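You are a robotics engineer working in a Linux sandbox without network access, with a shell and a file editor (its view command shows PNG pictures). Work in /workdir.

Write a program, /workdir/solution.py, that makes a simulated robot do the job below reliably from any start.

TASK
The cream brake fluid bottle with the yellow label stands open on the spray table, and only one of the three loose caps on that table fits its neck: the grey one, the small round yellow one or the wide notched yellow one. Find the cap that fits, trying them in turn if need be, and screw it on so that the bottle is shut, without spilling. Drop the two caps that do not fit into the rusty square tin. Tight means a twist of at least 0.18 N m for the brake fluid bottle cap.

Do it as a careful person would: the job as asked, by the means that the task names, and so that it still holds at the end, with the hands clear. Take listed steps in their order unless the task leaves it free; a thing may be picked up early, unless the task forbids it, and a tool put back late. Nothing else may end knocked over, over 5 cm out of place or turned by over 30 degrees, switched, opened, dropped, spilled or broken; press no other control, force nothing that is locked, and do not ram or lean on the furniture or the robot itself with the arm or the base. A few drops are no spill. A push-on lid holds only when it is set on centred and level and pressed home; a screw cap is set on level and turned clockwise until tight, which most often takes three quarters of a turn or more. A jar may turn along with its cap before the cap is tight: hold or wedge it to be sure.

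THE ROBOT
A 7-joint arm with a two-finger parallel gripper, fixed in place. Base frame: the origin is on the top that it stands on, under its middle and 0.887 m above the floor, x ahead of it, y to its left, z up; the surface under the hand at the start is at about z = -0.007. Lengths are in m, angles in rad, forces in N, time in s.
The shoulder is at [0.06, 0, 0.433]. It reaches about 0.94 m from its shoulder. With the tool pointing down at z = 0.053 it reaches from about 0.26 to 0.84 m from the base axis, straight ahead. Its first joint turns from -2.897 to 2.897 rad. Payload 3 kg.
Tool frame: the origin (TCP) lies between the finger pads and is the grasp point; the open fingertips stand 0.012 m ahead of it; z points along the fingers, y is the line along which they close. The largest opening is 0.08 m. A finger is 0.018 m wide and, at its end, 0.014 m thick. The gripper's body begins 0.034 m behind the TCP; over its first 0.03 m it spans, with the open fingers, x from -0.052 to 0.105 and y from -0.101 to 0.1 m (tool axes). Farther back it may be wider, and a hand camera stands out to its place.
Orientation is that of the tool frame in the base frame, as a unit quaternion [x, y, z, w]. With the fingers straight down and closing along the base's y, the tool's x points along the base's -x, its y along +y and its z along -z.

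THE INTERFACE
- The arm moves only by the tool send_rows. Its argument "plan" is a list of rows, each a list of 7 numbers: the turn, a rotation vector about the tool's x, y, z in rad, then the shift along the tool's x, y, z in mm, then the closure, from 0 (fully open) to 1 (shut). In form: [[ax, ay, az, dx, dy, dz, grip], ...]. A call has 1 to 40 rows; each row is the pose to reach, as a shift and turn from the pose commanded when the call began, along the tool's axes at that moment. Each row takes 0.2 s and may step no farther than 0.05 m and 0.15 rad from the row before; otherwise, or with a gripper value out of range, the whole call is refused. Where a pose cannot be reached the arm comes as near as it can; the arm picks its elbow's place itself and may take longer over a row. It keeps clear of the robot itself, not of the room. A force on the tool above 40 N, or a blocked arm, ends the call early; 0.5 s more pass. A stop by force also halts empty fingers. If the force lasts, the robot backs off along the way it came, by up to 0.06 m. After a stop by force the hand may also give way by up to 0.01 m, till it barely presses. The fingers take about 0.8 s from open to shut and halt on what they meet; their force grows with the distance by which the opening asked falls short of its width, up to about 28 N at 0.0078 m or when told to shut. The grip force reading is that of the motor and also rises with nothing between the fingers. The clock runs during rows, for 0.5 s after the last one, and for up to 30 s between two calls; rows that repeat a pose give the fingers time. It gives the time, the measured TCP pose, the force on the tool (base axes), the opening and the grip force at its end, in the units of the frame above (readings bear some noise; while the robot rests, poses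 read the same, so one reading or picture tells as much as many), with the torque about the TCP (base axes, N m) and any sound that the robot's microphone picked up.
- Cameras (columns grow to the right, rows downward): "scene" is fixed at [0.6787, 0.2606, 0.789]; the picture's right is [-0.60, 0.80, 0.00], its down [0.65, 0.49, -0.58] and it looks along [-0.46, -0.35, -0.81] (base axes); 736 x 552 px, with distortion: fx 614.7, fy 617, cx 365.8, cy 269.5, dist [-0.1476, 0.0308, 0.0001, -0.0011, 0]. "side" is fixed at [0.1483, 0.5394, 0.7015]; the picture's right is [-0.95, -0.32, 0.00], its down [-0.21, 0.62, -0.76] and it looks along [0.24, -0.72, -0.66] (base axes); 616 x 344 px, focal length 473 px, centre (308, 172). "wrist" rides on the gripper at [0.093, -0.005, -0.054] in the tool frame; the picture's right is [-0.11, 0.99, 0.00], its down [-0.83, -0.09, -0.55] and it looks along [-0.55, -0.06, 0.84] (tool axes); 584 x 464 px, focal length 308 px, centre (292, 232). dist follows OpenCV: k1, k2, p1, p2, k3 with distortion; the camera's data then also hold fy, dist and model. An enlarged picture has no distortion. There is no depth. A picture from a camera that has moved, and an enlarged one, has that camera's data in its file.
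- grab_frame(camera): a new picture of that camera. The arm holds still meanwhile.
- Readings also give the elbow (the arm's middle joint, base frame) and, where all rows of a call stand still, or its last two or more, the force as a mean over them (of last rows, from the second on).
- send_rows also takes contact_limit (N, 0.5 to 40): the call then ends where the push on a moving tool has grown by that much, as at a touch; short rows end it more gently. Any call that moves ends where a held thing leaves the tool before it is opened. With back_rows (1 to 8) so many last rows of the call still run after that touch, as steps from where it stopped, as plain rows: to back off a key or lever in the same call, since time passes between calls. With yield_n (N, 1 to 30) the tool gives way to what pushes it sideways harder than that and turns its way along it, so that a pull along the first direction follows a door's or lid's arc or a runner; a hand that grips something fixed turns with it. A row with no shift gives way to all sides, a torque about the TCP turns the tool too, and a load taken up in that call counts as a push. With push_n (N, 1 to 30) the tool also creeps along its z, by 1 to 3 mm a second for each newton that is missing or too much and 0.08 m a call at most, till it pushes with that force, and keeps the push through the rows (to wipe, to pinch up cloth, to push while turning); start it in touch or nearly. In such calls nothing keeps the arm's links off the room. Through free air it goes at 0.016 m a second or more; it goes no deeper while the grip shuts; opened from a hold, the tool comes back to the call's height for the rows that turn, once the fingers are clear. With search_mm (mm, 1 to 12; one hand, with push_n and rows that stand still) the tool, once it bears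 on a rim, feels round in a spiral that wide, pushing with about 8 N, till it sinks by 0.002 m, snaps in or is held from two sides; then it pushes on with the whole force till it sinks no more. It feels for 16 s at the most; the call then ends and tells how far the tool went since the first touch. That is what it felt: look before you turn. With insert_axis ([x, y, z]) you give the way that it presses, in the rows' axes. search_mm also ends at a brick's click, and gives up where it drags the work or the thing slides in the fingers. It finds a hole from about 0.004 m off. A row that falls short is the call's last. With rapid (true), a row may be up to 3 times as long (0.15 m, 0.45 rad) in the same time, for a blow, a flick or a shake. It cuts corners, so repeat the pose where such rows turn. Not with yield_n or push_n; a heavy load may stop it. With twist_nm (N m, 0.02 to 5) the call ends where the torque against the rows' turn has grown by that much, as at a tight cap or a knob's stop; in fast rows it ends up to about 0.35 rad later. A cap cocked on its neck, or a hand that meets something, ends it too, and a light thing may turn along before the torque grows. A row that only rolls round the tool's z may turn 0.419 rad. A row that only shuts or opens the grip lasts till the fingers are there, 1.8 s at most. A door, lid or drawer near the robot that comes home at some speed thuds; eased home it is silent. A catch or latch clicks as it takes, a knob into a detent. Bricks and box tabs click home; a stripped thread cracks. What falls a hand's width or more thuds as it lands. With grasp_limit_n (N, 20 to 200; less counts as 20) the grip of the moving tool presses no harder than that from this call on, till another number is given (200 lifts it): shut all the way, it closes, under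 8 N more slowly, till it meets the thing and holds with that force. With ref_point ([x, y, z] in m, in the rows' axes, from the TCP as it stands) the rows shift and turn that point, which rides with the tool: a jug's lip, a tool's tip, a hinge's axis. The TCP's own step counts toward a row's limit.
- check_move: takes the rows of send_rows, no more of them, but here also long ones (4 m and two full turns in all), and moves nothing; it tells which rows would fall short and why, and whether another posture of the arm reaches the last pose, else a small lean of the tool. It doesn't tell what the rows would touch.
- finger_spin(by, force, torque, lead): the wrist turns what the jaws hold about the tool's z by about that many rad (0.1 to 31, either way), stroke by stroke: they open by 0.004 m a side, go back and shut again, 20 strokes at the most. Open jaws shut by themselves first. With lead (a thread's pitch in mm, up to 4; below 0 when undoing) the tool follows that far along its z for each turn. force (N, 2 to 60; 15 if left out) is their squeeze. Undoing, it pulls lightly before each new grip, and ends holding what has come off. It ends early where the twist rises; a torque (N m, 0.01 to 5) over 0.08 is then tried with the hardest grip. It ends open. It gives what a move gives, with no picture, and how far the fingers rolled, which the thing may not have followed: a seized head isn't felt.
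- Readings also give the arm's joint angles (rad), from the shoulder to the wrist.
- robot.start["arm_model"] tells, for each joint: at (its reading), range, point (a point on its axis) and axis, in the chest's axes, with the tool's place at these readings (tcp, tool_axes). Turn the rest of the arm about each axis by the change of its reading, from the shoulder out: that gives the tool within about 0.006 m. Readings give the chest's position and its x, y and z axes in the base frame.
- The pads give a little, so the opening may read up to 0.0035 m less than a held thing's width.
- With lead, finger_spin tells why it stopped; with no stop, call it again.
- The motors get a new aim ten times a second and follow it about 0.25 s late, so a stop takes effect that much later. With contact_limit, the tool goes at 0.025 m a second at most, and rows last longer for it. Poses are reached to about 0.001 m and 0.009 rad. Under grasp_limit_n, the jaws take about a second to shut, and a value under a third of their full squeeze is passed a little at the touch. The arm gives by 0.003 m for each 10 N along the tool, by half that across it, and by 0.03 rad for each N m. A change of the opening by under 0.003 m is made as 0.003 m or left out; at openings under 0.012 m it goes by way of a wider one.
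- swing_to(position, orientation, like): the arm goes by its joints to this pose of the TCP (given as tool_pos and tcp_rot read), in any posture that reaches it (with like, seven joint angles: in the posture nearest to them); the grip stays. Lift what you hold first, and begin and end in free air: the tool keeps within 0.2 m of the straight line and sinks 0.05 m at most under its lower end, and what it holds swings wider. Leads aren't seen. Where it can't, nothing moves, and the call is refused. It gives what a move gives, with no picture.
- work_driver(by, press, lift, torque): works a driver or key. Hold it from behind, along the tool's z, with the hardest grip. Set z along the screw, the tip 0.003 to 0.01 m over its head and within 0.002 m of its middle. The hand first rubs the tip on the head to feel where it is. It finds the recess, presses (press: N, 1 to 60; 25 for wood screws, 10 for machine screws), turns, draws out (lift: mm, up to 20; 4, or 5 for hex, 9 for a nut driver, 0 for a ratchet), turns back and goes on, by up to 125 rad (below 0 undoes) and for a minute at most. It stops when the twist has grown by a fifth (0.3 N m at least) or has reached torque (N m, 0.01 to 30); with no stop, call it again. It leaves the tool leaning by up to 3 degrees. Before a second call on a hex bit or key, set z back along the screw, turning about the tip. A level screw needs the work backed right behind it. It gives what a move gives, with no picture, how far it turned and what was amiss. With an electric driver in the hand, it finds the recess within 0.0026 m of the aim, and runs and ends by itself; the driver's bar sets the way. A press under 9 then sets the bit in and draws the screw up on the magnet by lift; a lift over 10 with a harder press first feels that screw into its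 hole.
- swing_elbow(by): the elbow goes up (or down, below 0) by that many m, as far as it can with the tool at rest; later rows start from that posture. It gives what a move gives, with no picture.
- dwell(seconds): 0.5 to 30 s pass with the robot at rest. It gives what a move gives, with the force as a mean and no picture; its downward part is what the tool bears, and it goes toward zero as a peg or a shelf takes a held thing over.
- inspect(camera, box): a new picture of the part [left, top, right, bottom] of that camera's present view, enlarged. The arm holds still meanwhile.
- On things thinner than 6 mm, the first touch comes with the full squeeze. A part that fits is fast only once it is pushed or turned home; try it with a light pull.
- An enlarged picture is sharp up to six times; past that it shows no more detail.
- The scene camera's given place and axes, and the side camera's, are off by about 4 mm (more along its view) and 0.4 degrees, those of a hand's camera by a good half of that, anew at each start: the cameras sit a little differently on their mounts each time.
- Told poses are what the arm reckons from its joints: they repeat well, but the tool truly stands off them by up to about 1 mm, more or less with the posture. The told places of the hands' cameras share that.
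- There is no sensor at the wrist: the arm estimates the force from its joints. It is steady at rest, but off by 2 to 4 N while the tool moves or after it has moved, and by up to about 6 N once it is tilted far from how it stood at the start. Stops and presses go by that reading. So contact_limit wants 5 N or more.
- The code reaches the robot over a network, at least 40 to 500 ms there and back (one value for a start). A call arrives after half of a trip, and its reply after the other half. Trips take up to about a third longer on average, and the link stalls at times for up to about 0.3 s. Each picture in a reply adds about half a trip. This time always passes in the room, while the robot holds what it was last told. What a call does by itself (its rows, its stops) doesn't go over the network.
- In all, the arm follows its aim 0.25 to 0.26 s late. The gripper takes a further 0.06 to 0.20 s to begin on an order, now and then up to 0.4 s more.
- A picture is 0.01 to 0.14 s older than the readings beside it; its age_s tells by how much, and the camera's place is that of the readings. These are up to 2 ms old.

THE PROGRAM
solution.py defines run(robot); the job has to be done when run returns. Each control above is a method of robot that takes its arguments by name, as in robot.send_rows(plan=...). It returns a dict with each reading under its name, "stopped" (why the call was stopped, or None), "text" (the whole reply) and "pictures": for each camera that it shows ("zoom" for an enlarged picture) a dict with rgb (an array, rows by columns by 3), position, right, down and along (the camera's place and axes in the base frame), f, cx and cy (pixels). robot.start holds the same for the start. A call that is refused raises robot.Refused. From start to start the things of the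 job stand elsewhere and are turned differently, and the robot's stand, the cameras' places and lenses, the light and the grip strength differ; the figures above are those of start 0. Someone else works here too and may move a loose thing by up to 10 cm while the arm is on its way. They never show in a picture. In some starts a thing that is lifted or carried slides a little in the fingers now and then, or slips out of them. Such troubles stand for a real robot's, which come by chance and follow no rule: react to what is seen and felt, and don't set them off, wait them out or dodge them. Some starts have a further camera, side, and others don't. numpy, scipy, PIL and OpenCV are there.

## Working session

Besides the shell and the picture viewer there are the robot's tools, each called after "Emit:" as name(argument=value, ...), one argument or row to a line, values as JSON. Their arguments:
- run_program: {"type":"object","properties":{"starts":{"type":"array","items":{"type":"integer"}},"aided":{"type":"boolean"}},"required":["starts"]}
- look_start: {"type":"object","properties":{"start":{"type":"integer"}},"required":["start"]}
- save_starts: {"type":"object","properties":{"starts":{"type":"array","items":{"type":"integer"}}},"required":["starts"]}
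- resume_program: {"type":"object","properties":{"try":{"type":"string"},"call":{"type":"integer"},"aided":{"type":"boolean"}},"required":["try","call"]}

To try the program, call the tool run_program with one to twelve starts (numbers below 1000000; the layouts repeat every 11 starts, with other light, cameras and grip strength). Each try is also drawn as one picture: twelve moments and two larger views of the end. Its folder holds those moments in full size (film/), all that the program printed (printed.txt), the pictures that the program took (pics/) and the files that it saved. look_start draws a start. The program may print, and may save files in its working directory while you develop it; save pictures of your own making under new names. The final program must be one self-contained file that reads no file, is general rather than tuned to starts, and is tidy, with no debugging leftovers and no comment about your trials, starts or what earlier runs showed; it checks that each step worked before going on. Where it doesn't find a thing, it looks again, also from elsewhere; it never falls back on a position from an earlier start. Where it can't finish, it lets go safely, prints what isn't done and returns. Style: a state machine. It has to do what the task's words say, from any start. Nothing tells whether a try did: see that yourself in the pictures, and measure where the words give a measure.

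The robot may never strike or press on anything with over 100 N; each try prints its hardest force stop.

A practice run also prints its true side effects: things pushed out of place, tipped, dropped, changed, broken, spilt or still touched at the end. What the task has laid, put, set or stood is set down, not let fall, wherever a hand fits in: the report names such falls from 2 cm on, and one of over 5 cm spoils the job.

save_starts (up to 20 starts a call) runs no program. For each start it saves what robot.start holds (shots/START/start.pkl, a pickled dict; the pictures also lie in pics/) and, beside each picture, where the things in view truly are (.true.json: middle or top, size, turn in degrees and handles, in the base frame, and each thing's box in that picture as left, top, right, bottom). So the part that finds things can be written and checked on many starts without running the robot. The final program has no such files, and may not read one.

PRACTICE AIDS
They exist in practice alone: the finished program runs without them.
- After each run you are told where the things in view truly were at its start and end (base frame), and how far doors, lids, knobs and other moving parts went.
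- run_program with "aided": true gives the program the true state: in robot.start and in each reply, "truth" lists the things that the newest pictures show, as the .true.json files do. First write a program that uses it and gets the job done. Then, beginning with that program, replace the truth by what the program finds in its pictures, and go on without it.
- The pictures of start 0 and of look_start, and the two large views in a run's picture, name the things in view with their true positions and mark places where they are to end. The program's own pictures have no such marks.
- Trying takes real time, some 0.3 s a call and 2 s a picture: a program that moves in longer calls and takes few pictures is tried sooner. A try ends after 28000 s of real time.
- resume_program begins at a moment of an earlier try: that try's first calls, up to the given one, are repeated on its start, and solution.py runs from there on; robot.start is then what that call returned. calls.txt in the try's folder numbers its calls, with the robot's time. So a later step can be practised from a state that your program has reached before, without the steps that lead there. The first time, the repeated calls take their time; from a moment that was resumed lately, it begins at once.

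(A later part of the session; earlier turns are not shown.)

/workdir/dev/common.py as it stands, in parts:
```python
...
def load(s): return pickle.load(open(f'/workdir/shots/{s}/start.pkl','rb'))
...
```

```bash
cd /workdir && cat src/20_view.py src/21_room.py src/30_world.py
```

```text
# ---------------------------------------------------------------- pictures

LIGHT, RED, YELLOW = 0, 1, 2


class View:
    """A picture as log brightness, redness and yellowness; the last two hardly change in shadow.

    The robot, which is white and grey, gives the colour balance and is then blanked out.
    """

    def __init__(self, picture, q, opening, on_hand, white=None):
        self.place = np.array(picture["position"], float)
        self.axes = np.array([picture["right"], picture["down"], picture["along"]], float)
        self.focal = np.array([picture["f"], picture.get("fy") or picture["f"]], float)
        self.middle = np.array([picture["cx"], picture["cy"]], float) - 0.5
        self.lens = picture.get("dist")
        self.on_hand = on_hand
        self.tool_axes = link_frames(q)[1][0, 6]
        self.rgb = cv2.GaussianBlur(np.asarray(picture["rgb"], np.float32), (0, 0), 0.9)
        red, green, blue = np.moveaxis(np.log(self.rgb + 3), -1, 0)
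        self.tones = np.dstack([green, red - green, green - blue])
        robot = self.cover(robot_hulls(q, opening, on_hand))
        self.white = np.median(self.tones[robot], axis=0) * (0, 1, 1) if white is None else white
        self.tones -= self.white.astype(np.float32)
        self.tones[robot] = np.nan

    def project(self, points):
        """Pixels of points; those behind the camera or far out of its field land outside the picture."""
        x, y, depth = np.moveaxis((points - self.place) @ self.axes.T, -1, 0)
        x, y = x / np.maximum(depth, 1e-3), y / np.maximum(depth, 1e-3)
        if self.lens is not None:
            k1, k2, p1, p2, k3 = self.lens
            r2 = np.minimum(x * x + y * y, 1.2)
            gain, xy = 1 + r2 * (k1 + r2 * (k2 + r2 * k3)), np.clip(x * y, -1, 1)
            x, y = (x * gain + 2 * p1 * xy + p2 * (r2 + 2 * np.minimum(x * x, 1)),
                    y * gain + 2 * p2 * xy + p1 * (r2 + 2 * np.minimum(y * y, 1)))
        return np.stack([x, y], axis=-1) * self.focal + self.middle

    def cover(self, hulls):
        """Mask of the pixels that these convex bodies cover."""
        mask = np.zeros(self.rgb.shape[:2], np.uint8)
        for hull in hulls:
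            hull = hull[(hull - self.place) @ self.axes[2] > 0.01]
            if len(hull) > 2:
                cv2.fillConvexPoly(mask, cv2.convexHull(np.round(self.project(hull)).astype(np.int32)), 1)
        return mask > 0

    def read(self, pixels, image=None):
        """Values at these pixels; NaN where the picture ends or shows the robot."""
        image = self.tones if image is None else image
        flat = pixels.reshape(-1, 2).clip(-9, 9999).astype(np.float32)
        rows = np.resize(flat, (len(flat) // 256 + 1, 256, 2))
        values = cv2.remap(image, rows, None, cv2.INTER_LINEAR, borderValue=(np.nan,) * 3)
        return values.reshape(-1, 3)[:len(flat)].reshape(*pixels.shape[:-1], 3)

    def at(self, points):
        return self.read(self.project(points))


def robot_hulls(q, opening, from_hand):
    """Point clouds whose convex hulls cover the robot in a picture."""
    shape = arm_shape(opening)
    if from_hand:
        shape = shape[shape[:, 0] < 6]
    globe = np.vstack([unit(CUBE), ring(8), np.roll(ring(8), 1, axis=1), np.roll(ring(8), 2, axis=1)])
    hulls = [centre + 1.1 * radius * globe for centre, radius in zip(ball_centres(q, shape)[0], shape[:, 4])]
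    origins, frames = link_frames(q)
    for side in (-1, 1):
        pad = (0, side * (opening / 2 + 0.007), 0.003) + CUBE * (0.012, 0.010, 0.012)
        root = (0, side * (opening / 2 + 0.02), -0.03) + CUBE * (0.014, 0.011, 0.008)
        hulls.append(origins[0, 6] + np.vstack([pad, root]) @ frames[0, 6].T)
    foot = np.vstack([SHOULDER * (1, 1, 0) + 0.1 * UP + 0.08 * ring(12), (-0.01, 0, 0.13) + CUBE * (0.09, 0.09, 0.03),
                      SHOULDER - 0.18 * UP + 0.06 * ring(12)])
    post = [POST + height * UP + CUBE * (0.028, 0.028, 0.05) for height in np.arange(0.05, 1.1, 0.1)]
    return hulls + post + [foot, PLATE_CENTRE + CUBE * (PLATE_HALF + 0.003)]


def grid(middle, reach, step):
    """Level square of points (rows along y, columns along x) about a middle."""
    ticks = np.arange(-round(reach / step), round(reach / step) + 1) * step
    x, y = np.meshgrid(ticks, ticks)
    return np.dstack([x, y, np.zeros_like(x)]) + middle


def seen_mean(values, axis, least=1e-9):
    """Mean of the values that are not NaN, as if there were at least so many of them."""
    seen = np.isfinite(values)
    return np.where(seen, values, 0).sum(axis) / np.maximum(seen.sum(axis), least)


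def ramp(value, zero, one):
    return np.clip((value - zero) / (one - zero), 0, 1)


def find_borders(views, level):
    """Straight lines where the warm table top gives way to grey, as (outward normal, distance).

    The longest is taken for the wall; others are sought square to it, where furniture may stand.
    """
    step, near = 0.01, 0.2
    blurred = [cv2.blur(view.tones, (3, 3)) for view in views]
    out, along = np.meshgrid(np.arange(near, 1.0, step), np.arange(-1.0, 1.0, step), indexing="ij")

    def longest(angle, least):
        points = out[..., None] * heading(angle) + along[..., None] * heading(angle + np.pi / 2) + level * UP
        tones = np.array([view.read(view.project(points), image) for view, image in zip(views, blurred)])
        inner, outer = tones[:, :-3], tones[:, 3:]
        edge = (ramp(inner[..., RED] - outer[..., RED], 0.02, 0.08) * ramp(outer[..., RED], 0.08, 0.04)
                * ramp(inner[..., RED], 0.45, 0.35) * ramp(outer[..., YELLOW], 0.16, 0.1))
        lengths = ndimage.uniform_filter1d(seen_mean(edge, 0).sum(axis=1) * step, 3)
        distances = out[:-3, 0] + 1.5 * step
        best = np.argmax(lengths * (distances > least))
        return lengths[best], angle, distances[best]

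    _, angle, _ = max(longest(a, 0.4) for a in np.radians(np.arange(0, 360, 2.0)))
    length, angle, distance = max(longest(angle + a, 0.4) for a in np.radians(np.arange(-1.5, 2, 0.5)))
    if length < 0.2:
        return []
    sides = [longest(angle + quarter, 0.24) for quarter in (np.pi / 2, -np.pi / 2)]
    return [(heading(angle), distance)] + [(heading(a), d) for length, a, d in sides if length > 0.17]


# ---------------------------------------------------------------- free space and plans

OPEN = 0.08
TRAVEL_HEIGHT = 0.215


class World:
    """What is known of the table and all that stands on it."""

    def __init__(self):
        self.level = 0.0
        self.borders = []
        self.things = {}
        self.clutter = np.zeros((0, 3))

    def gaps(self, points, without=None):
        """Distance of points from the robot's stand, the room and the things, less what each of them needs."""
        gaps = [stand_gap(points) - 0.002]
        height = points[..., 2] - self.level
        for normal, distance in self.borders:
            gap = distance - points @ normal - 0.025
            if distance > 0.4:      # a wall, which may carry ducts and shelves higher up
                gaps.append(gap - np.interp(height, (0.38, 0.45, 0.68, 0.75), (0, 0.04, 0.04, 0.15)))
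            else:                   # furniture beside the robot
                gaps.append(np.maximum(gap, height - 0.45))
        for kind, thing in self.things.items():
            if kind != without:
                gaps.append(thing.gap(points) - {BOTTLE: 0.01, TIN: 0.006}.get(kind, 0.002))
        return np.minimum.reduce(gaps)

    def clutter_gap(self, points):
        """Distance of points from the low things that are no part of the job."""
        if not len(self.clutter):
            return np.ones(points.shape[:-1])
        level_gap = cKDTree(self.clutter[:, :2]).query(points[..., :2], distance_upper_bound=0.1)[0]
        return np.maximum(np.minimum(level_gap, 0.1) - 0.003, points[..., 2] - self.level - 0.038)

    def clearance(self, q, opening, without=None):
        """Least room about the whole arm at postures q; below zero where it meets something or a joint's end."""
        q = np.atleast_2d(q)
        shape = arm_shape(opening)
        link, radius = shape[:, 0], shape[:, 4]
        centres = ball_centres(q, shape)
        body, far = link < 2, link > 3
        around = (self.gaps(centres[:, ~body], without) - radius[~body]).min(axis=1)
        far &= radius > 0.0055
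        apart = np.linalg.norm(centres[:, body, None] - centres[:, None, far], axis=-1)
        own = (apart - radius[body, None] - radius[far]).min(axis=(1, 2)) - 0.015
        low = (centres[..., 2] - radius).min(axis=1) < self.level - 0.002
        strained = np.any((q < JOINT_LOW - 0.02) | (q > JOINT_HIGH + 0.02), axis=1) | (q[:, 5] > 2.1)
        return np.where(low | strained, -1.0, np.minimum(around, own))


def awkwardness(q, q_now):
    """Cost of a posture: the way there, a dropped elbow, a twisted forearm, joints near their ends."""
    slack = np.minimum(q - JOINT_LOW, JOINT_HIGH - q).min(axis=-1)
    way = np.abs(q - q_now) @ (0.3, 0.3, 0.3, 0.2, 0.2, 0.2, 0.05)
    droop = np.sin(q[..., 1]) * np.sin(q[..., 2])
    return way + 3 * droop ** 2 + 0.15 * q[..., 2] ** 2 + 0.1 * q[..., 4] ** 2 + 2 * ramp(slack, 0.15, 0.0)


def trace(q, poses):
    """The postures (steps, n, 7) that the arm takes from q along straight ways through these poses."""
    path = np.atleast_2d(q)[None]
    for place, axes in poses:
        origins, frames = link_frames(path[-1, 0])
        way = max(np.linalg.norm(place - origins[0, 6]) / 0.015, np.linalg.norm(rotvec(axes @ frames[0, 6].T)) / 0.12)
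        path = np.concatenate([path, follow(path[-1], place, axes, int(way) + 1)])
    return path


def entry_posture(world, q_now, poses, opening, without=None):
    """The cost and the best posture at the first pose from which the arm gets through all of them."""
    q = postures(*poses[-1])
    q = q[np.abs(q[:, 2]) < 1.7]
    q = q[world.clearance(q, opening, without) > 0] if len(q) else q
    if not len(q):
        return np.inf, None
    path = trace(q[::len(q) // 24 + 1], poses[-2::-1])
    room = world.clearance(path.reshape(-1, 7), opening, without).reshape(path.shape[:2])
    slack = np.minimum(path - JOINT_LOW, JOINT_HIGH - path).min(axis=(0, 2))
    jerk = np.abs(np.diff(path, axis=0, prepend=path[:1])).max(axis=(0, 2))
    cost = (awkwardness(path, q_now) + ramp(room, 0.03, 0)).mean(axis=0) + 3 * jerk + 0.4 * path[-1, :, 4] ** 2
    cost[(room.min(axis=0) <= 0) | (slack < 0.02) | (jerk > 0.35)] = np.inf
    return cost.min(), path[-1, cost.argmin()]


def joint_route(world, start, goal, opening, shun=None):
    """Postures to swing through from start to goal, clear of all; shun is a thing not to carry a cap over."""
    def fault(route):
        q = np.vstack([np.linspace(a, b, int(np.abs(b - a).max() / 0.06) + 2) for a, b in zip(route, route[1:])])
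        room = world.clearance(q, opening)
        tool = link_frames(q)[0][:, 6]
        lack = min(0.025, 0.8 * room[0], 0.8 * room[-1], room[0] - 0.001) - room.min()
        dip = min(tool[0, 2], tool[-1, 2], world.level + TRAVEL_HEIGHT) - 0.015 - tool[:, 2].min()
        over = np.mean(shun.gap(tool * (1, 1, 0) + shun.foot[2] * UP) < 0.03) if shun else 0
        return max(lack, dip, 0), np.linalg.norm(np.diff(q, axis=0), axis=1).sum() + 10 * over

    best = [start, goal]
    least = fault(best)
    dice = np.random.default_rng(0)
    for spread in (0.15, 0.3, 0.5):
        if least[0] == 0 and least[1] < np.linalg.norm(goal - start) + 4 * spread - 0.59:
            break
        for _ in range(25):
            bulge = dice.normal(0, spread, 7) + dice.normal(0, spread / 3, (2, 7))
            route = [start, *(np.linspace(start, goal, 5)[[1, 3]] + bulge * (0.3, 1, 0.5, 1, 0.5, 1, 0.2)), goal]
            best, least = min((best, least), (route, fault(route)), key=lambda pair: pair[1])
    return best[1:] if least[0] < 0.012 else None


@dataclass
class Grasp:
    """A way to a cap: down from high to hover, where the camera sees it, and on until the fingers flank it."""
    axes: np.ndarray
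    offset: np.ndarray      # of the TCP from the cap's foot
    back: np.ndarray        # from the grasp to the hover pose
    rise: np.ndarray        # from the hover pose to the high one
    opening: float
    lean: float
    entry: np.ndarray = None

    def poses(self, cap):
        place = cap.foot + self.offset
        return [(place + self.back + self.rise, self.axes), (place + self.back, self.axes), (place, self.axes)]

    @property
    def central(self):
        return np.linalg.norm(self.offset[:2]) < 0.005


def hand_room(world, cap, places, axes, opening):
    """Room about the hand alone at these poses: from what it must not touch, and from the clutter."""
    hand = arm_shape(opening)
    hand = hand[hand[:, 0] == 6]
    centres = places[..., None, :] + np.einsum("...ij,bj->...bi", axes, hand[:, 1:4])
    return ((world.gaps(centres, cap.kind) - hand[:, 4]).min(axis=-1),
            (world.clutter_gap(centres) - hand[:, 4]).min(axis=-1))


def grasps(world, q_now, cap, upright=False, central=False):
    """The grasps that the arm can make on a cap, the best first.

    In a tight spot the hand leans about the line of its fingers, or pinches the cap short of its middle.
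    """
    opening = min(OPEN, 2 * cap.radius + 0.016)
    leans = np.radians([0] if upright else [0, 5, -5, 10, -10, 15, -15, 20, -20, 25, -25, 30, 35, 40, 45, 50])
    side, lean, short = np.array(list(itertools.product(
        np.radians(np.arange(0, 360, 7.5)), leans, [0] if central else [0, 0.004, 0.009, 0.014, 0.019]))).T
    axes = turn(heading(side - np.pi / 2) * lean[:, None]) @ turn(np.outer(side, UP)) @ hand_down(0.0)
    tip = 0.012 * np.cos(lean) + 0.009 * np.abs(np.sin(lean))
    offset = np.outer(tip + np.where(np.abs(lean) < 0.3, 0.0025, 0.001), UP)
    offset -= heading(side) * (short * np.sign(lean))[:, None]
    room, tidy = hand_room(world, cap, cap.foot + offset, axes, opening)
    outward = unit((cap.foot - SHOULDER) * (1, 1, 0))
    cost = (1.5 * np.abs(lean) + 0.3 * (lean != 0) + 200 * short + 3 * (short > 0.005) + 2 * ramp(room, 0.015, 0)
            + 0.5 * ramp(room, 0.05, 0) + 3 * ramp(tidy, 0.006, -0.004) + 0.1 * heading(side) @ outward)
    for index in [i for i in np.argsort(cost) if room[i] > 0][:150]:
        away = -heading(side[index]) * np.sign(lean[index])
        for back in (-axes[index][:, 2], unit(UP + 2 * away), UP)[:3 if lean[index] else 1]:
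            options = []
            for out in (0.0, 0.05, 0.1, 0.15):
                rise = (TRAVEL_HEIGHT - offset[index, 2] - 0.06 * back[2]) * UP + out * outward
                grasp = Grasp(axes[index], offset[index], 0.06 * back, rise, opening, lean[index])
                high, hover, low = (place for place, _ in grasp.poses(cap))
                way = np.vstack([np.linspace(low, hover, 8), np.linspace(hover, high, 12)])
                if hand_room(world, cap, way, grasp.axes, opening)[0].min() >= min(0.6 * room[index], 0.008):
                    strain, grasp.entry = entry_posture(world, q_now, grasp.poses(cap), opening, cap.kind)
                    options.append((strain + 5 * out, out, grasp))
            if options and np.isfinite(min(options)[0]):
                yield min(options)[2]
                break


def station(world, q_now, top, bottom, opening, without, spans=(0.0,), sides=np.radians(np.arange(0, 360, 15))):
    """How the upright hand can come down from top to bottom and there turn clockwise by one of the spans.

    Gives the posture at the top, the camera's side and the first span for which there is room.
    """
    for span in spans:
        options = []
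        for side in sides:
            poses = [(top, hand_down(side))] + [(bottom, hand_down(side - a)) for a in np.unique([0, span / 2, span])]
            strain, entry = entry_posture(world, q_now, poses, opening, without)
            options.append((strain, side, entry))
        strain, side, entry = min(options)
        if np.isfinite(strain):
            return entry, side, span
    raise Setback(f"there is no room for the hand over the {without}")
```

```bash
cd /workdir && cat src/40_arm.py dev/aided1.py dev/spy.py dev/x1.py dev/src.py dev/common.py
```

```text
# ---------------------------------------------------------------- the robot

class Setback(Exception):
    """A step did not go as planned."""


class Arm:
    """The robot's calls, with its newest readings."""

    def __init__(self, robot):
        self.robot = robot
        self.grip = 0.0
        self.whites = {}
        self.take(robot.start)
        self.first_views = [self.view(camera, picture) for camera, picture in robot.start["pictures"].items()]
        self.fixed_cameras = [camera for camera in robot.start["pictures"] if camera != "wrist"]

    def take(self, reply):
        """Note a reply's readings; False if the call was stopped."""
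        self.q = np.array(reply["joint angles"], float)
        self.place = np.array(reply["tool_pos"], float)
        self.axes = Rotation.from_quat(reply["tcp_rot"]).as_matrix()
        self.opening = reply["opening"]
        self.force = np.array(reply["force"], float)
        self.twist = reply["wrist_torque"][2]
        return not reply["stopped"]

    def send(self, rows, **options):
        """Rows are turns and shifts (m) along the tool's axes."""
        plan = [[*(np.asarray(row) * (1, 1, 1, 1000, 1000, 1000)).tolist(), self.grip] for row in rows]
        return self.take(self.robot.send_rows(plan=plan, **options))

    def go(self, place, axes=None, pace=0.025, **options):
        """Go straight to a pose; False if something stopped the tool."""
        spin = np.zeros(3) if axes is None else rotvec(self.axes.T @ axes)
        shift = (place - self.place) @ self.axes
        count = min(int(max(np.linalg.norm(shift) / pace, np.linalg.norm(spin) / 0.14)) + 1, 40)
        return self.send(np.linspace(np.zeros(6), np.r_[spin, shift], count + 1)[1:], **options)

    def reach(self, place, axes=None, **options):
        if not self.go(place, axes, **options) or np.linalg.norm(place - self.place) > 0.005:
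            raise Setback("the hand did not get where it was sent")

    def roll(self, angle, **options):
        count = int(abs(angle) / 0.3) + 1
        return self.send([(0, 0, angle * (k + 1) / count, 0, 0, 0) for k in range(count)], **options)

    def stay(self, count=1, **options):
        return self.send(np.zeros((count, 6)), **options)

    def jaws(self, opening):
        self.grip = float(np.clip(1 - opening / OPEN, 0, 1))
        self.stay()

    def swing(self, goal):
        """Go to a posture by the joints; a swing that is refused with a cap in the hand is made in rows."""
        pieces = int(np.max(np.abs(goal - self.q) * (1, 1.5, 1, 1.5, 1, 1, 0.3))) + 1
        stages = np.linspace(self.q, goal, pieces + 1)
        for before, q in zip(stages, stages[1:]):
            origins, frames = link_frames(np.linspace(before, q, 4)[1:])
            try:
                free = self.take(self.robot.swing_to(position=origins[-1, 6].tolist(), like=q.tolist(),
                                                     orientation=Rotation.from_matrix(frames[-1, 6]).as_quat().tolist()))
            except self.robot.Refused:
                free = self.grip == 1 and all(self.go(place, axes, contact_limit=15)
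                                              for place, axes in zip(origins[:, 6], frames[:, 6]))
            if not free:
                raise Setback("the arm's way was not free")

    def view(self, camera, picture):
        view = View(picture, self.q, self.opening, camera == "wrist", self.whites.get(camera))
        self.whites[camera] = view.white
        return view

    def look(self, camera="wrist"):
        return self.view(camera, self.robot.grab_frame(camera=camera)["pictures"][camera])

    def look_closer(self, view, points):
        """An enlarged picture of the part of the hand camera's present view that holds these points."""
        pixels = view.project(points).clip(0, view.rgb.shape[1::-1])
        box = np.r_[pixels.min(axis=0), pixels.max(axis=0)].round().astype(int).tolist()
        return self.view("wrist", self.robot.inspect(camera="wrist", box=box)["pictures"]["zoom"])

import pickle, time
_LOG=open('log.txt','w')
def log(*a): print(*a,file=_LOG,flush=True)
np.set_printoptions(precision=4,suppress=True,linewidth=200)
NAMES={'brake fluid bottle':BOTTLE,'rusty brush tin':TIN,'brake fluid bottle cap':SMALL,'oil filler cap':NOTCHED,'reservoir cap':GREY}
class Spy:
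    def __init__(s,robot):
        s._r=robot; s.start=robot.start; s.Refused=robot.Refused; s.T={}; s.shots=[]; s.tag='start'; s.last=robot.start; s.n=0; s.note(robot.start)
    def note(s,r):
        if 'tool_pos' in r: s.last=r
        for t in r.get('truth',[]): 
            o=s.T.get(t['name'])
            if o and np.linalg.norm(np.array(o['centre'])-t['centre'])>0.004 and t['centre'][2]<0.09: log('   MOVED',t['name'],o['centre'],t['centre'],t.get('tilt'),'at',s.tag)
            s.T[t['name']]=t
        for k,p in r.get('pictures',{}).items():
            s.shots.append(dict(n=s.n,tag=s.tag,cam=k,pic=p,q=s.last['joint angles'],opening=s.last['opening'],place=s.last['tool_pos'],rot=s.last['tcp_rot'],T=dict(s.T)))
    def __getattr__(s,name):
        def call(**kw):
            s.n+=1
            r=getattr(s._r,name)(**kw); s.note(r)
            if r['stopped'] or 'sound' in r['text'] or 'reach' in r['text']: log('   call',s.n,name,[l for l in r['text'].split('\n') if l.startswith('stopped') or 'sound' in l or 'reach' in l][:3], r.get('tool_pos'))
            if name=='swing_to' and np.abs(np.array(kw['like'])-r['joint angles']).max()>0.3: log('   swing off',np.array(kw['like']),r['joint angles'])
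            return r
        return call

def run(robot):
    spy=Spy(robot)
    try: work(spy)
    except (Setback,robot.Refused) as e: log('FAILED',repr(e)); print('FAILED',repr(e))
    finally: pickle.dump(spy.shots,open('shots.pkl','wb'))

def work(spy):
    arm=Arm(spy); w=World()
    def sync():
        cl=[]
        for n,t in spy.T.items():
            if n==  'brake fluid bottle': w.level=t['foot_top_z'][0]
            if n in NAMES and NAMES[n] not in gone: w.things[NAMES[n]]=Thing(NAMES[n],np.r_[t['centre'][:2],t['foot_top_z'][0]],t['size'][0]/2,t['size'][2],np.radians(t['yaw']))
            elif 'corners' in t and n not in NAMES:
                c=np.array(t['corners']); cl+=[c[0]+a*(c[1]-c[0])+b*(c[3]-c[0]) for a in np.linspace(0,1,12) for b in np.linspace(0,1,12)]
        w.clutter=np.array(cl).reshape(-1,3)
    gone=set()
    def look(tag,cams=('wrist',)):
        spy.tag=tag; v=[arm.look(c) for c in cams]; sync(); return v[0]
    ALL=['wrist']+arm.fixed_cameras
    def travel(goal,shun=None):
        route=joint_route(w,arm.q,goal,arm.opening,shun)
        if route is None: raise Setback('no route')
        for q in route: arm.swing(q)
    def inhand(tag,kind):
        v=look(tag)
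        if kind==SMALL: arm.look_closer(v,arm.place+(CUBE*(0.024,0.028,0.012)+(0,0,0.008))@arm.axes.T)
        t=[t for n,t in spy.T.items() if NAMES.get(n)==kind][0]
        log('   inhand',tag,'t=%.1f'%spy.last['clock'],1000*(np.array(t['centre'])-arm.place)@arm.axes,t.get('tilt'),arm.opening,spy.last['gripper_force'])
    w.borders=find_borders(arm.first_views,-0.005); log('borders',w.borders)
    def perch(b):
        q=postures(SHOULDER*(1,1,0)+0.335*heading(0.0)+0.42*UP,hand_down(0.0,np.radians(25),np.pi),600)
        q=q[np.argmin(np.abs(q[:,[0,2,4]]).sum(axis=1))].copy(); q[0]+=b; return q
    b0=np.arctan2(arm.place[1],arm.place[0]-0.06)
    wall=np.arctan2(w.borders[0][0][1],w.borders[0][0][0])
    for k in (0,1,2,-1,-2,-3):
        b=b0+k*np.radians(40); d=(b-wall+np.pi)%(2*np.pi)-np.pi
        if not (-np.radians(22)<d<np.radians(110) or k==0) or w.clearance(perch(b),OPEN)[0]<0: continue
        travel(perch(b)); look('survey')
    look('survey',arm.fixed_cameras)
    log(w.things.keys())
    SP=np.radians([180,150,120,90,60,30])
    for attempt in range(3):
        bt=w.things[BOTTLE]
        entry,side,span=station(w,arm.q,bt.top+0.12*UP,bt.top+0.05*UP,OPEN,BOTTLE,SP); log('measure',entry,side,span)
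        travel(entry); look('neck0',ALL)
        if np.linalg.norm(w.things[BOTTLE].foot-bt.foot)<0.003: break
    for h,s in ((0.12,side),(0.05,side),(0.05,side-span/2),(0.05,side-span),(0.12,side-span)):
        arm.reach(bt.top+h*UP,hand_down(s)); v=look('neck'); arm.look_closer(v,bt.top+CUBE*(0.024,0.024,0.008))
    for kind in (SMALL,NOTCHED,GREY):
        for attempt in range(4):
            gone.discard(kind); sync()
            cap=w.things[kind]
            g=next(grasps(w,arm.q,cap,kind==SMALL,kind==SMALL),None)
            if g is None: raise Setback('no grasp '+kind)
            log(kind,'grasp',g.lean,g.offset,g.entry)
            arm.jaws(OPEN); travel(g.entry); look('high '+kind,ALL)
            if np.linalg.norm(w.things[kind].foot-cap.foot)>0.003: continue
            high,hover,low=g.poses(cap)
            arm.jaws(g.opening); arm.reach(*hover); look('hover '+kind)
            if np.linalg.norm(w.things[kind].foot-cap.foot)>0.003: arm.reach(*high); continue
            arm.reach(*low,pace=0.005,contact_limit=10); look('low '+kind)
            if np.linalg.norm(w.things[kind].foot-cap.foot)>0.003: arm.reach(*hover); arm.reach(*high); continue
            arm.jaws(0); gone.add(kind); del w.things[kind]; inhand('gripped '+kind,kind)
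            def lost():
                if arm.opening>0.01 and not spy.last['stopped']: return False
                log('LOST',spy.last['text']); arm.stay(5); arm.jaws(OPEN); arm.go(np.r_[arm.place[:2],max(0.25,arm.place[2])]); look('lost '+kind,ALL); log([t for n,t in spy.T.items() if NAMES.get(n)==kind]); return True
            arm.go(*hover)
            if lost(): continue
            inhand('lifted '+kind,kind)
            arm.go(*high)
            if lost(): continue
            inhand('up '+kind,kind)
            goal=BOTTLE if kind==SMALL else TIN
            try:
                for a2 in range(3):
                    bt=w.things[goal]
                    entry,side,span=station(w,arm.q,bt.top+0.09*UP,bt.top+(0.008 if kind==SMALL else -0.012)*UP,g.opening,goal,SP if kind==SMALL else (0.,))
                    log('station',entry,side,span)
                    travel(entry,w.things[TIN] if kind==SMALL else None); look('over '+kind,ALL)
                    if np.linalg.norm(w.things[goal].foot-bt.foot)<0.003: break
            except Setback as e: log(e)
            if lost(): continue
            inhand('over2 '+kind,kind)
            R=hand_down(side)
            if kind!=SMALL:
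                arm.go(bt.top-0.012*UP,R,contact_limit=10); inhand('intin '+kind,kind); arm.jaws(arm.opening+0.012); arm.stay(3); arm.go(bt.top+0.09*UP); arm.jaws(OPEN); look('dropped '+kind,ALL); break
            arm.go(bt.top+0.05*UP,R); v=look('seat0'); arm.look_closer(v,bt.top+CUBE*(0.024,0.024,0.008))
            ok=False
            for off in [np.zeros(3),*0.0012*ring(6)]:
                aim=bt.top+off
                arm.go(aim+0.025*UP,R,pace=0.005); arm.go(aim+0.021*UP,R,pace=0.002); arm.go(aim,R,pace=0.001,contact_limit=6)
                if arm.opening<0.01: break
                inhand('peck',kind)
                dz=spy.T['brake fluid bottle cap']['centre'][2]-bt.top[2]; log('peck',off,arm.place-bt.top,dz)
                if dz<0.004: ok=True; break
            if not ok:
                lost(); continue
            def yaws(): return spy.T['brake fluid bottle cap']['yaw'],spy.T['brake fluid bottle']['yaw'],spy.T['brake fluid bottle']['centre'],spy.T['brake fluid bottle cap']['centre'],spy.T['brake fluid bottle'].get('tilt')
            done=False; look('screw',('side',)); rel0=yaws()[0]-yaws()[1]
            for stroke in range(4):
                for f in (6,14,22,30): arm.stay(4,push_n=f)
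                y0=yaws()[1]; log('stroke',arm.place,yaws()); turned=0; slip=[]
                while turned<span-0.3:
                    tw=[]; rel=(rel0-yaws()[0]+yaws()[1]+10)%360-10
                    st=0.15 if rel<150 else 0.03; n=int(min(10,(span-turned)/st))
                    for j in range(n): arm.roll(st,push_n=30); tw.append(arm.twist)
                    turned+=n*st
                    look('screw',('side',)); log('  tw',arm.place,arm.force,'%.3f'%np.mean(tw),(rel0-yaws()[0]+yaws()[1]+10)%360-10,yaws()[1])
                    if abs((yaws()[1]-y0+180)%360-180)>0.8*np.degrees(n*st): slip+=tw
                    if len(slip)>=20: done=True; break
                    y0=yaws()[1]
                arm.stay(5,push_n=1); arm.jaws(0.045); look('open',('wrist',)); log('  open',yaws())
                arm.roll(-turned)
                if done: break
                arm.jaws(0)
            tw=[]
            for j in range(25): arm.roll(0.03); tw.append(arm.twist)
            log('TORQUE slip %.3f bias %.3f sd %.3f rel %d'%(np.mean(slip),np.mean(tw[1:]),np.std(tw),(rel0-yaws()[0]+yaws()[1]+10)%360-10))
            arm.go(bt.top+0.09*UP); arm.jaws(OPEN); look('shut',ALL)
            break
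    look('end',ALL)

import pickle, time
_LOG=open('log.txt','w')
def log(*a): print(*a,file=_LOG,flush=True)
np.set_printoptions(precision=4,suppress=True,linewidth=200)
NAMES={'brake fluid bottle':BOTTLE,'rusty brush tin':TIN,'brake fluid bottle cap':SMALL,'oil filler cap':NOTCHED,'reservoir cap':GREY}
class Spy:
    def __init__(s,robot):
        s._r=robot; s.start=robot.start; s.Refused=robot.Refused; s.T={}; s.shots=[]; s.tag='start'; s.last=robot.start; s.n=0; s.note(robot.start)
    def note(s,r):
        if 'tool_pos' in r: s.last=r
        for t in r.get('truth',[]): 
            o=s.T.get(t['name'])
            if o and np.linalg.norm(np.array(o['centre'])-t['centre'])>0.004 and t['centre'][2]<0.09: log('   MOVED',t['name'],o['centre'],t['centre'],t.get('tilt'),'at',s.tag)
            s.T[t['name']]=t
        for k,p in r.get('pictures',{}).items():
            s.shots.append(dict(n=s.n,tag=s.tag,cam=k,pic=p,q=s.last['joint angles'],opening=s.last['opening'],place=s.last['tool_pos'],rot=s.last['tcp_rot'],T=dict(s.T)))
    def __getattr__(s,name):
        def call(**kw):
            s.n+=1
            r=getattr(s._r,name)(**kw); s.note(r)
            if r['stopped'] or 'sound' in r['text'] or 'reach' in r['text']: log('   call',s.n,name,[l for l in r['text'].split('\n') if l.startswith('stopped') or 'sound' in l or 'reach' in l][:3], r.get('tool_pos'))
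            if name=='swing_to' and np.abs(np.array(kw['like'])-r['joint angles']).max()>0.3: log('   swing off',np.array(kw['like']),r['joint angles'])
            return r
        return call


def run(robot):
    robot.start['pictures']={}
    spy=Spy(robot); arm=Arm(spy); arm.grip=1.0
    def st():
        spy.grab_frame(camera='wrist'); spy.grab_frame(camera='side'); c,b=spy.T['brake fluid bottle cap'],spy.T['brake fluid bottle']; return c['yaw']-b['yaw'],b['yaw'],b['centre'],b['tilt']
    rel0=st()[0]
    def show(tag):
        s=st(); log(spy.n,tag,'rel',(rel0-s[0]+10)%360-10,s[1:],arm.place,np.degrees(arm.axes[:2,2]).round(2),'t %.0f'%spy.last['clock'])
    centre=arm.place.copy()
    def side(): return np.arctan2(arm.axes[1,0],arm.axes[0,0])
    def regrip(back):
        arm.jaws(0.045); arm.roll(-back); arm.go(arm.place,hand_down(side())); arm.jaws(0)
    def bear(force,by=0.0,gain=0.7,pace=0.1):
        f=np.array(spy.last.get('mean force') or arm.force)
        shift=(f-force*UP)*(0.00015,0.00015,0.0003)*gain
        spin=rotvec(arm.axes.T@hand_down(side()))*0.7+(0,0,by)
        n=int(by/pace)+1
        rows=np.linspace(np.zeros(6),np.r_[spin,shift@arm.axes],n+1)[1:]
        return arm.send(np.vstack([rows,rows[[-1,-1,-1]]]))
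    show('seat')
    arm.stay(5,push_n=12); arm.roll(2.7,push_n=12); show('stroke1'); arm.stay(4,push_n=1); regrip(2.7)
    arm.stay(5,push_n=12); arm.roll(1.9,push_n=12); show('stroke2'); arm.stay(4,push_n=1); regrip(1.9); show('regripped')
    for F,pace in ((20,0.1),(30,0.05),(30,0.05),(35,0.05),(35,0.05),(35,0.4)):
        for k in range(3): bear(F)
        for k in range(2): bear(F,0.25,pace=pace)
        show('F%d %s'%(F,spy.last.get('mean force')))
    for k in range(3): bear(0)
    arm.jaws(0.045); show('end'); arm.go(arm.place+0.05*UP)
import glob
for _f in sorted(glob.glob('/workdir/src/*.py')): exec(compile(open(_f).read(),_f,'exec'))
np.set_printoptions(precision=4,suppress=True,linewidth=200)
NAMES={'brake fluid bottle':BOTTLE,'rusty brush tin':TIN,'brake fluid bottle cap':SMALL,'oil filler cap':NOTCHED,'reservoir cap':GREY}
def true_world(T,wall):
    w=World(); w.level=T['brake fluid bottle']['foot_top_z'][0]; w.borders=[(heading(np.radians(wall[0])),wall[1])]
    cl=[]
    for n,t in T.items():
        if n in NAMES: w.things[NAMES[n]]=Thing(NAMES[n],np.r_[t['centre'][:2],w.level],t['size'][0]/2,t['size'][2],np.radians(t['yaw']))
        elif 'corners' in t:
            c=np.array(t['corners']); cl+=[c[0]+a*(c[1]-c[0])+b*(c[3]-c[0]) for a in np.linspace(0,1,12) for b in np.linspace(0,1,12)]
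    w.clutter=np.array(cl).reshape(-1,3)
    return w
import pickle, json, glob, numpy as np, cv2
def load(s): return pickle.load(open(f'/workdir/shots/{s}/start.pkl','rb'))
def truth(s):
    T={}
    for f in glob.glob(f'/workdir/shots/{s}/pics/*.true.json'):
        for t in json.load(open(f))['things']: T.setdefault(t['name'],t)
    return T
def project(p,X):
    X=np.asarray(X,float)-p['position']
    z=X@np.array(p['along']); x=X@np.array(p['right'])/z; y=X@np.array(p['down'])/z
    if 'dist' in p and p['dist'] is not None:
        k1,k2,p1,p2,k3=p['dist']; r2=x*x+y*y; g=1+k1*r2+k2*r2**2+k3*r2**3
        x,y=x*g+2*p1*x*y+p2*(r2+2*x*x), y*g+p1*(r2+2*y*y)+2*p2*x*y
    return np.stack([p['f']*x+p['cx'],p.get('fy',p['f'])*y+p['cy']],-1)
def ortho(p,z,x0,x1,y0,y1,res):
    xs=np.arange(x0,x1,res); ys=np.arange(y1,y0,-res)
    X,Y=np.meshgrid(xs,ys)
    uv=project(p,np.stack([X,Y,np.full_like(X,z)],-1)).astype(np.float32)
    return cv2.remap(p['rgb'][...,::-1].copy(),uv[...,0],uv[...,1],cv2.INTER_CUBIC)
def loadpic(path):
    p=json.load(open(path[:-4]+'.json')); p={k:(np.array(v) if isinstance(v,list) else v) for k,v in p.items()}
    p['rgb']=cv2.imread(path)[...,::-1].copy(); return p
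LAY={int(k):v for k,v in json.load(open('/workdir/dev/lay.json')).items()}
WALL={0:(-46,.57),1:(88.5,.6),2:(-92,.6),3:(-4.5,.61),4:(-1.5,.6),5:(-39.5,.585),6:(-47,.6),7:(-88,.52),8:(-5,.535),9:(-41,.605),10:(-49,.59)}
```

```bash
cd /workdir && cat dev/mont.py dev/ll dev/t7.py dev/t6.py; ls runs/021_start14 runs/021_start14/pics | head -30; python3 - <<'E'
import pickle
S=pickle.load(open('runs/021_start14/shots.pkl','rb'))
print([(i,s['n'],s['tag'],s['cam']) for i,s in enumerate(S)])
print(S[0]['T']['rusty brush tin']); print(S[0]['T']['brake fluid bottle cap']); print({k:v for k,v in S[0]['pic'].items() if k!='rgb'})
E
```

```text
import sys,cv2,numpy as np
out,cols,w=sys.argv[1],int(sys.argv[2]),int(sys.argv[3])
ims=[]
for f in sys.argv[4:]:
    im=cv2.imread(f); h=int(w*0.795); s=min(w/im.shape[1],h/im.shape[0]); im=cv2.resize(im,None,fx=s,fy=s,interpolation=cv2.INTER_AREA)
    c=np.zeros((h,w,3),np.uint8); c[:im.shape[0],:im.shape[1]]=im[:h,:w]; cv2.putText(c,f.split('/')[-1][:-4],(3,14),0,0.5,(0,255,0),1); ims.append(c)
while len(ims)%cols: ims.append(np.zeros_like(ims[0]))
cv2.imwrite(out,np.vstack([np.hstack(ims[i:i+cols]) for i in range(0,len(ims),cols)]))
#!/bin/bash
sed 's/| mean F [^|]*//; s/clock: [^|]*|//' $(ls -d /workdir/runs/*/ | tail -1)log.txt
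from src import *
from common import *
sh=arm_shape(0.08)
for lean in (10,20,30):
  for z in (0.36,0.42,0.46):
    for r in (0.32,0.34,0.36,0.38,0.40):
        q=postures(SHOULDER*(1,1,0)+r*heading(0.0)+z*UP,hand_down(0.0,np.radians(lean),np.pi),2000)
        q=q[np.argmin(np.abs(q[:,[0,2,4]]).sum(axis=1))]
        if abs(q[4])>0.05: continue
        c=ball_centres(q,sh)[0]; k=np.argmax(c[:,0]+sh[:,4])
        print(lean,z,r,q.round(2),'front %.3f at z %.2f back %.3f'%(c[k,0]+sh[k,4]-0.06,c[k,2],(c[:,0]-sh[:,4]).min()-0.06), [round(World().clearance(q+[b,0,0,0,0,0,0],0.08)[0],3) for b in (-1.1,-0.9,-0.66,-0.4,-0.2)])
from src import *
from common import *
import time
for lay in range(11):
    w=true_world(LAY[lay],WALL[lay]); q=np.array(load(lay)['joint angles'])
    for k in (SMALL,NOTCHED,GREY):
        t=time.time(); cap=w.things[k]; g=next(grasps(w,q,cap,k==SMALL,k==SMALL),None)
        if g is None: print(lay,k,'NONE'); continue
        t1=time.time(); r=joint_route(w,q,g.entry,g.opening)
        print(lay,k[:5],'side %.0f lean %.0f'%(np.degrees(np.arctan2(g.axes[1,0],g.axes[0,0])),np.degrees(g.lean)),g.offset,g.back.round(2),g.rise.round(2),g.entry.round(1),np.round(hand_room(w,cap,cap.foot+g.offset,g.axes,g.opening),3),'%.1fs'%(t1-t),r and len(r),'%.1fs'%(time.time()-t1))
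        del w.things[k]; q=g.entry
runs/021_start14:
calls.txt
film
film.png
log.txt
pics
printed.txt
shots.pkl
solution.py

runs/021_start14/pics:
000_scene.json
000_scene.png
000_side.json
000_side.png
000_wrist.json
000_wrist.png
005_wrist.json
005_wrist.png
007_wrist.json
007_wrist.png
010_wrist.json
010_wrist.png
011_scene.json
011_scene.png
012_side.json
012_side.png
017_wrist.json
017_wrist.png
018_scene.json
[(0, 0, 'start', 'scene'), (1, 0, 'start', 'wrist'), (2, 0, 'start', 'side'), (3, 4, 'survey', 'wrist'), (4, 6, 'survey', 'wrist'), (5, 8, 'survey', 'wrist'), (6, 9, 'survey', 'scene'), (7, 10, 'survey', 'side'), (8, 14, 'neck0', 'wrist'), (9, 15, 'neck0', 'scene'), (10, 16, 'neck0', 'side'), (11, 18, 'neck', 'wrist'), (12, 19, 'neck', 'zoom'), (13, 21, 'neck', 'wrist'), (14, 22, 'neck', 'zoom'), (15, 24, 'neck', 'wrist'), (16, 25, 'neck', 'zoom'), (17, 27, 'neck', 'wrist'), (18, 28, 'neck', 'zoom'), (19, 30, 'neck', 'wrist'), (20, 31, 'neck', 'zoom'), (21, 35, 'high small yellow cap', 'wrist'), (22, 36, 'high small yellow cap', 'scene'), (23, 37, 'high small yellow cap', 'side'), (24, 40, 'hover small yellow cap', 'wrist'), (25, 42, 'low small yellow cap', 'wrist'), (26, 44, 'gripped small yellow cap', 'wrist'), (27, 45, 'gripped small yellow cap', 'zoom'), (28, 47, 'lifted small yellow cap', 'wrist'), (29, 48, 'lifted small yellow cap', 'zoom'), (30, 50, 'up small yellow cap', 'wrist'), (31, 51, 'up small yellow cap', 'zoom'), (32, 52, 'over2 small yellow cap', 'wrist'), (33, 53, 'over2 small yellow cap', 'zoom'), (34, 55, 'seat0', 'wrist'), (35, 56, 'seat0', 'zoom'), (36, 60, 'peck', 'wrist'), (37, 61, 'peck', 'zoom'), (38, 62, 'screw', 'side'), (39, 77, 'screw', 'side'), (40, 81, 'screw', 'side'), (41, 84, 'open', 'wrist'), (42, 101, 'screw', 'side'), (43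, 112, 'screw', 'side'), (44, 115, 'open', 'wrist'), (45, 132, 'screw', 'side'), (46, 143, 'screw', 'side'), (47, 154, 'screw', 'side'), (48, 165, 'screw', 'side'), (49, 176, 'screw', 'side'), (50, 187, 'screw', 'side'), (51, 190, 'open', 'wrist'), (52, 219, 'shut', 'wrist'), (53, 220, 'shut', 'scene'), (54, 221, 'shut', 'side'), (55, 226, 'high notched yellow cap', 'wrist'), (56, 227, 'high notched yellow cap', 'scene'), (57, 228, 'high notched yellow cap', 'side'), (58, 231, 'hover notched yellow cap', 'wrist'), (59, 233, 'low notched yellow cap', 'wrist'), (60, 235, 'gripped notched yellow cap', 'wrist'), (61, 237, 'lifted notched yellow cap', 'wrist'), (62, 239, 'up notched yellow cap', 'wrist'), (63, 241, 'over notched yellow cap', 'wrist'), (64, 242, 'over notched yellow cap', 'scene'), (65, 243, 'over notched yellow cap', 'side'), (66, 244, 'over2 notched yellow cap', 'wrist'), (67, 246, 'intin notched yellow cap', 'wrist'), (68, 251, 'dropped notched yellow cap', 'wrist'), (69, 252, 'dropped notched yellow cap', 'scene'), (70, 253, 'dropped notched yellow cap', 'side'), (71, 258, 'high grey cap', 'wrist'), (72, 259, 'high grey cap', 'scene'), (73, 260, 'high grey cap', 'side'), (74, 263, 'hover grey cap', 'wrist'), (75, 265, 'low grey cap', 'wrist'), (76, 267, 'gripped grey cap', 'wrist'), (77, 269, 'lifted grey cap', 'wrist'), (78, 271, 'up grey cap', 'wrist'), (79, 275, 'over grey cap', 'wrist'), (80, 276, 'over grey cap', 'scene'), (81, 277, 'over grey cap', 'side'), (82, 278, 'over2 grey cap', 'wrist'), (83, 280, 'intin grey cap', 'wrist'), (84, 285, 'dropped grey cap', 'wrist'), (85, 286, 'dropped grey cap', 'scene'), (86, 287, 'dropped grey cap', 'side'), (87, 288, 'end', 'wrist'), (88, 289, 'end', 'scene'), (89, 290, 'end', 'side')]
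{'name': 'rusty brush tin', 'centre': [0.18, 0.338, 0.06], 'size': [0.124, 0.124, 0.125], 'yaw': -144.0, 'tilt': 0, 'foot_top_z': [-0.002, 0.123]}
{'name': 'brake fluid bottle cap', 'centre': [0.273, -0.014, 0.005], 'size': [0.034, 0.034, 0.014], 'yaw': -64.0, 'tilt': 0, 'foot_top_z': [-0.002, 0.012]}
{'position': array([0.5135, 0.7785, 1.1256]), 'right': array([-0.8654,  0.5011,  0.    ]), 'down': array([ 0.4049,  0.6993, -0.5891]), 'along': array([-0.2952, -0.5098, -0.8081]), 'f': 666.7, 'cx': 380.1, 'cy': 276.8, 'fy': 663.6, 'dist': array([-0.103 ,  0.0357, -0.0003, -0.001 ,  0.    ]), 'model': 'radial', 'age_s': 0.114}
```

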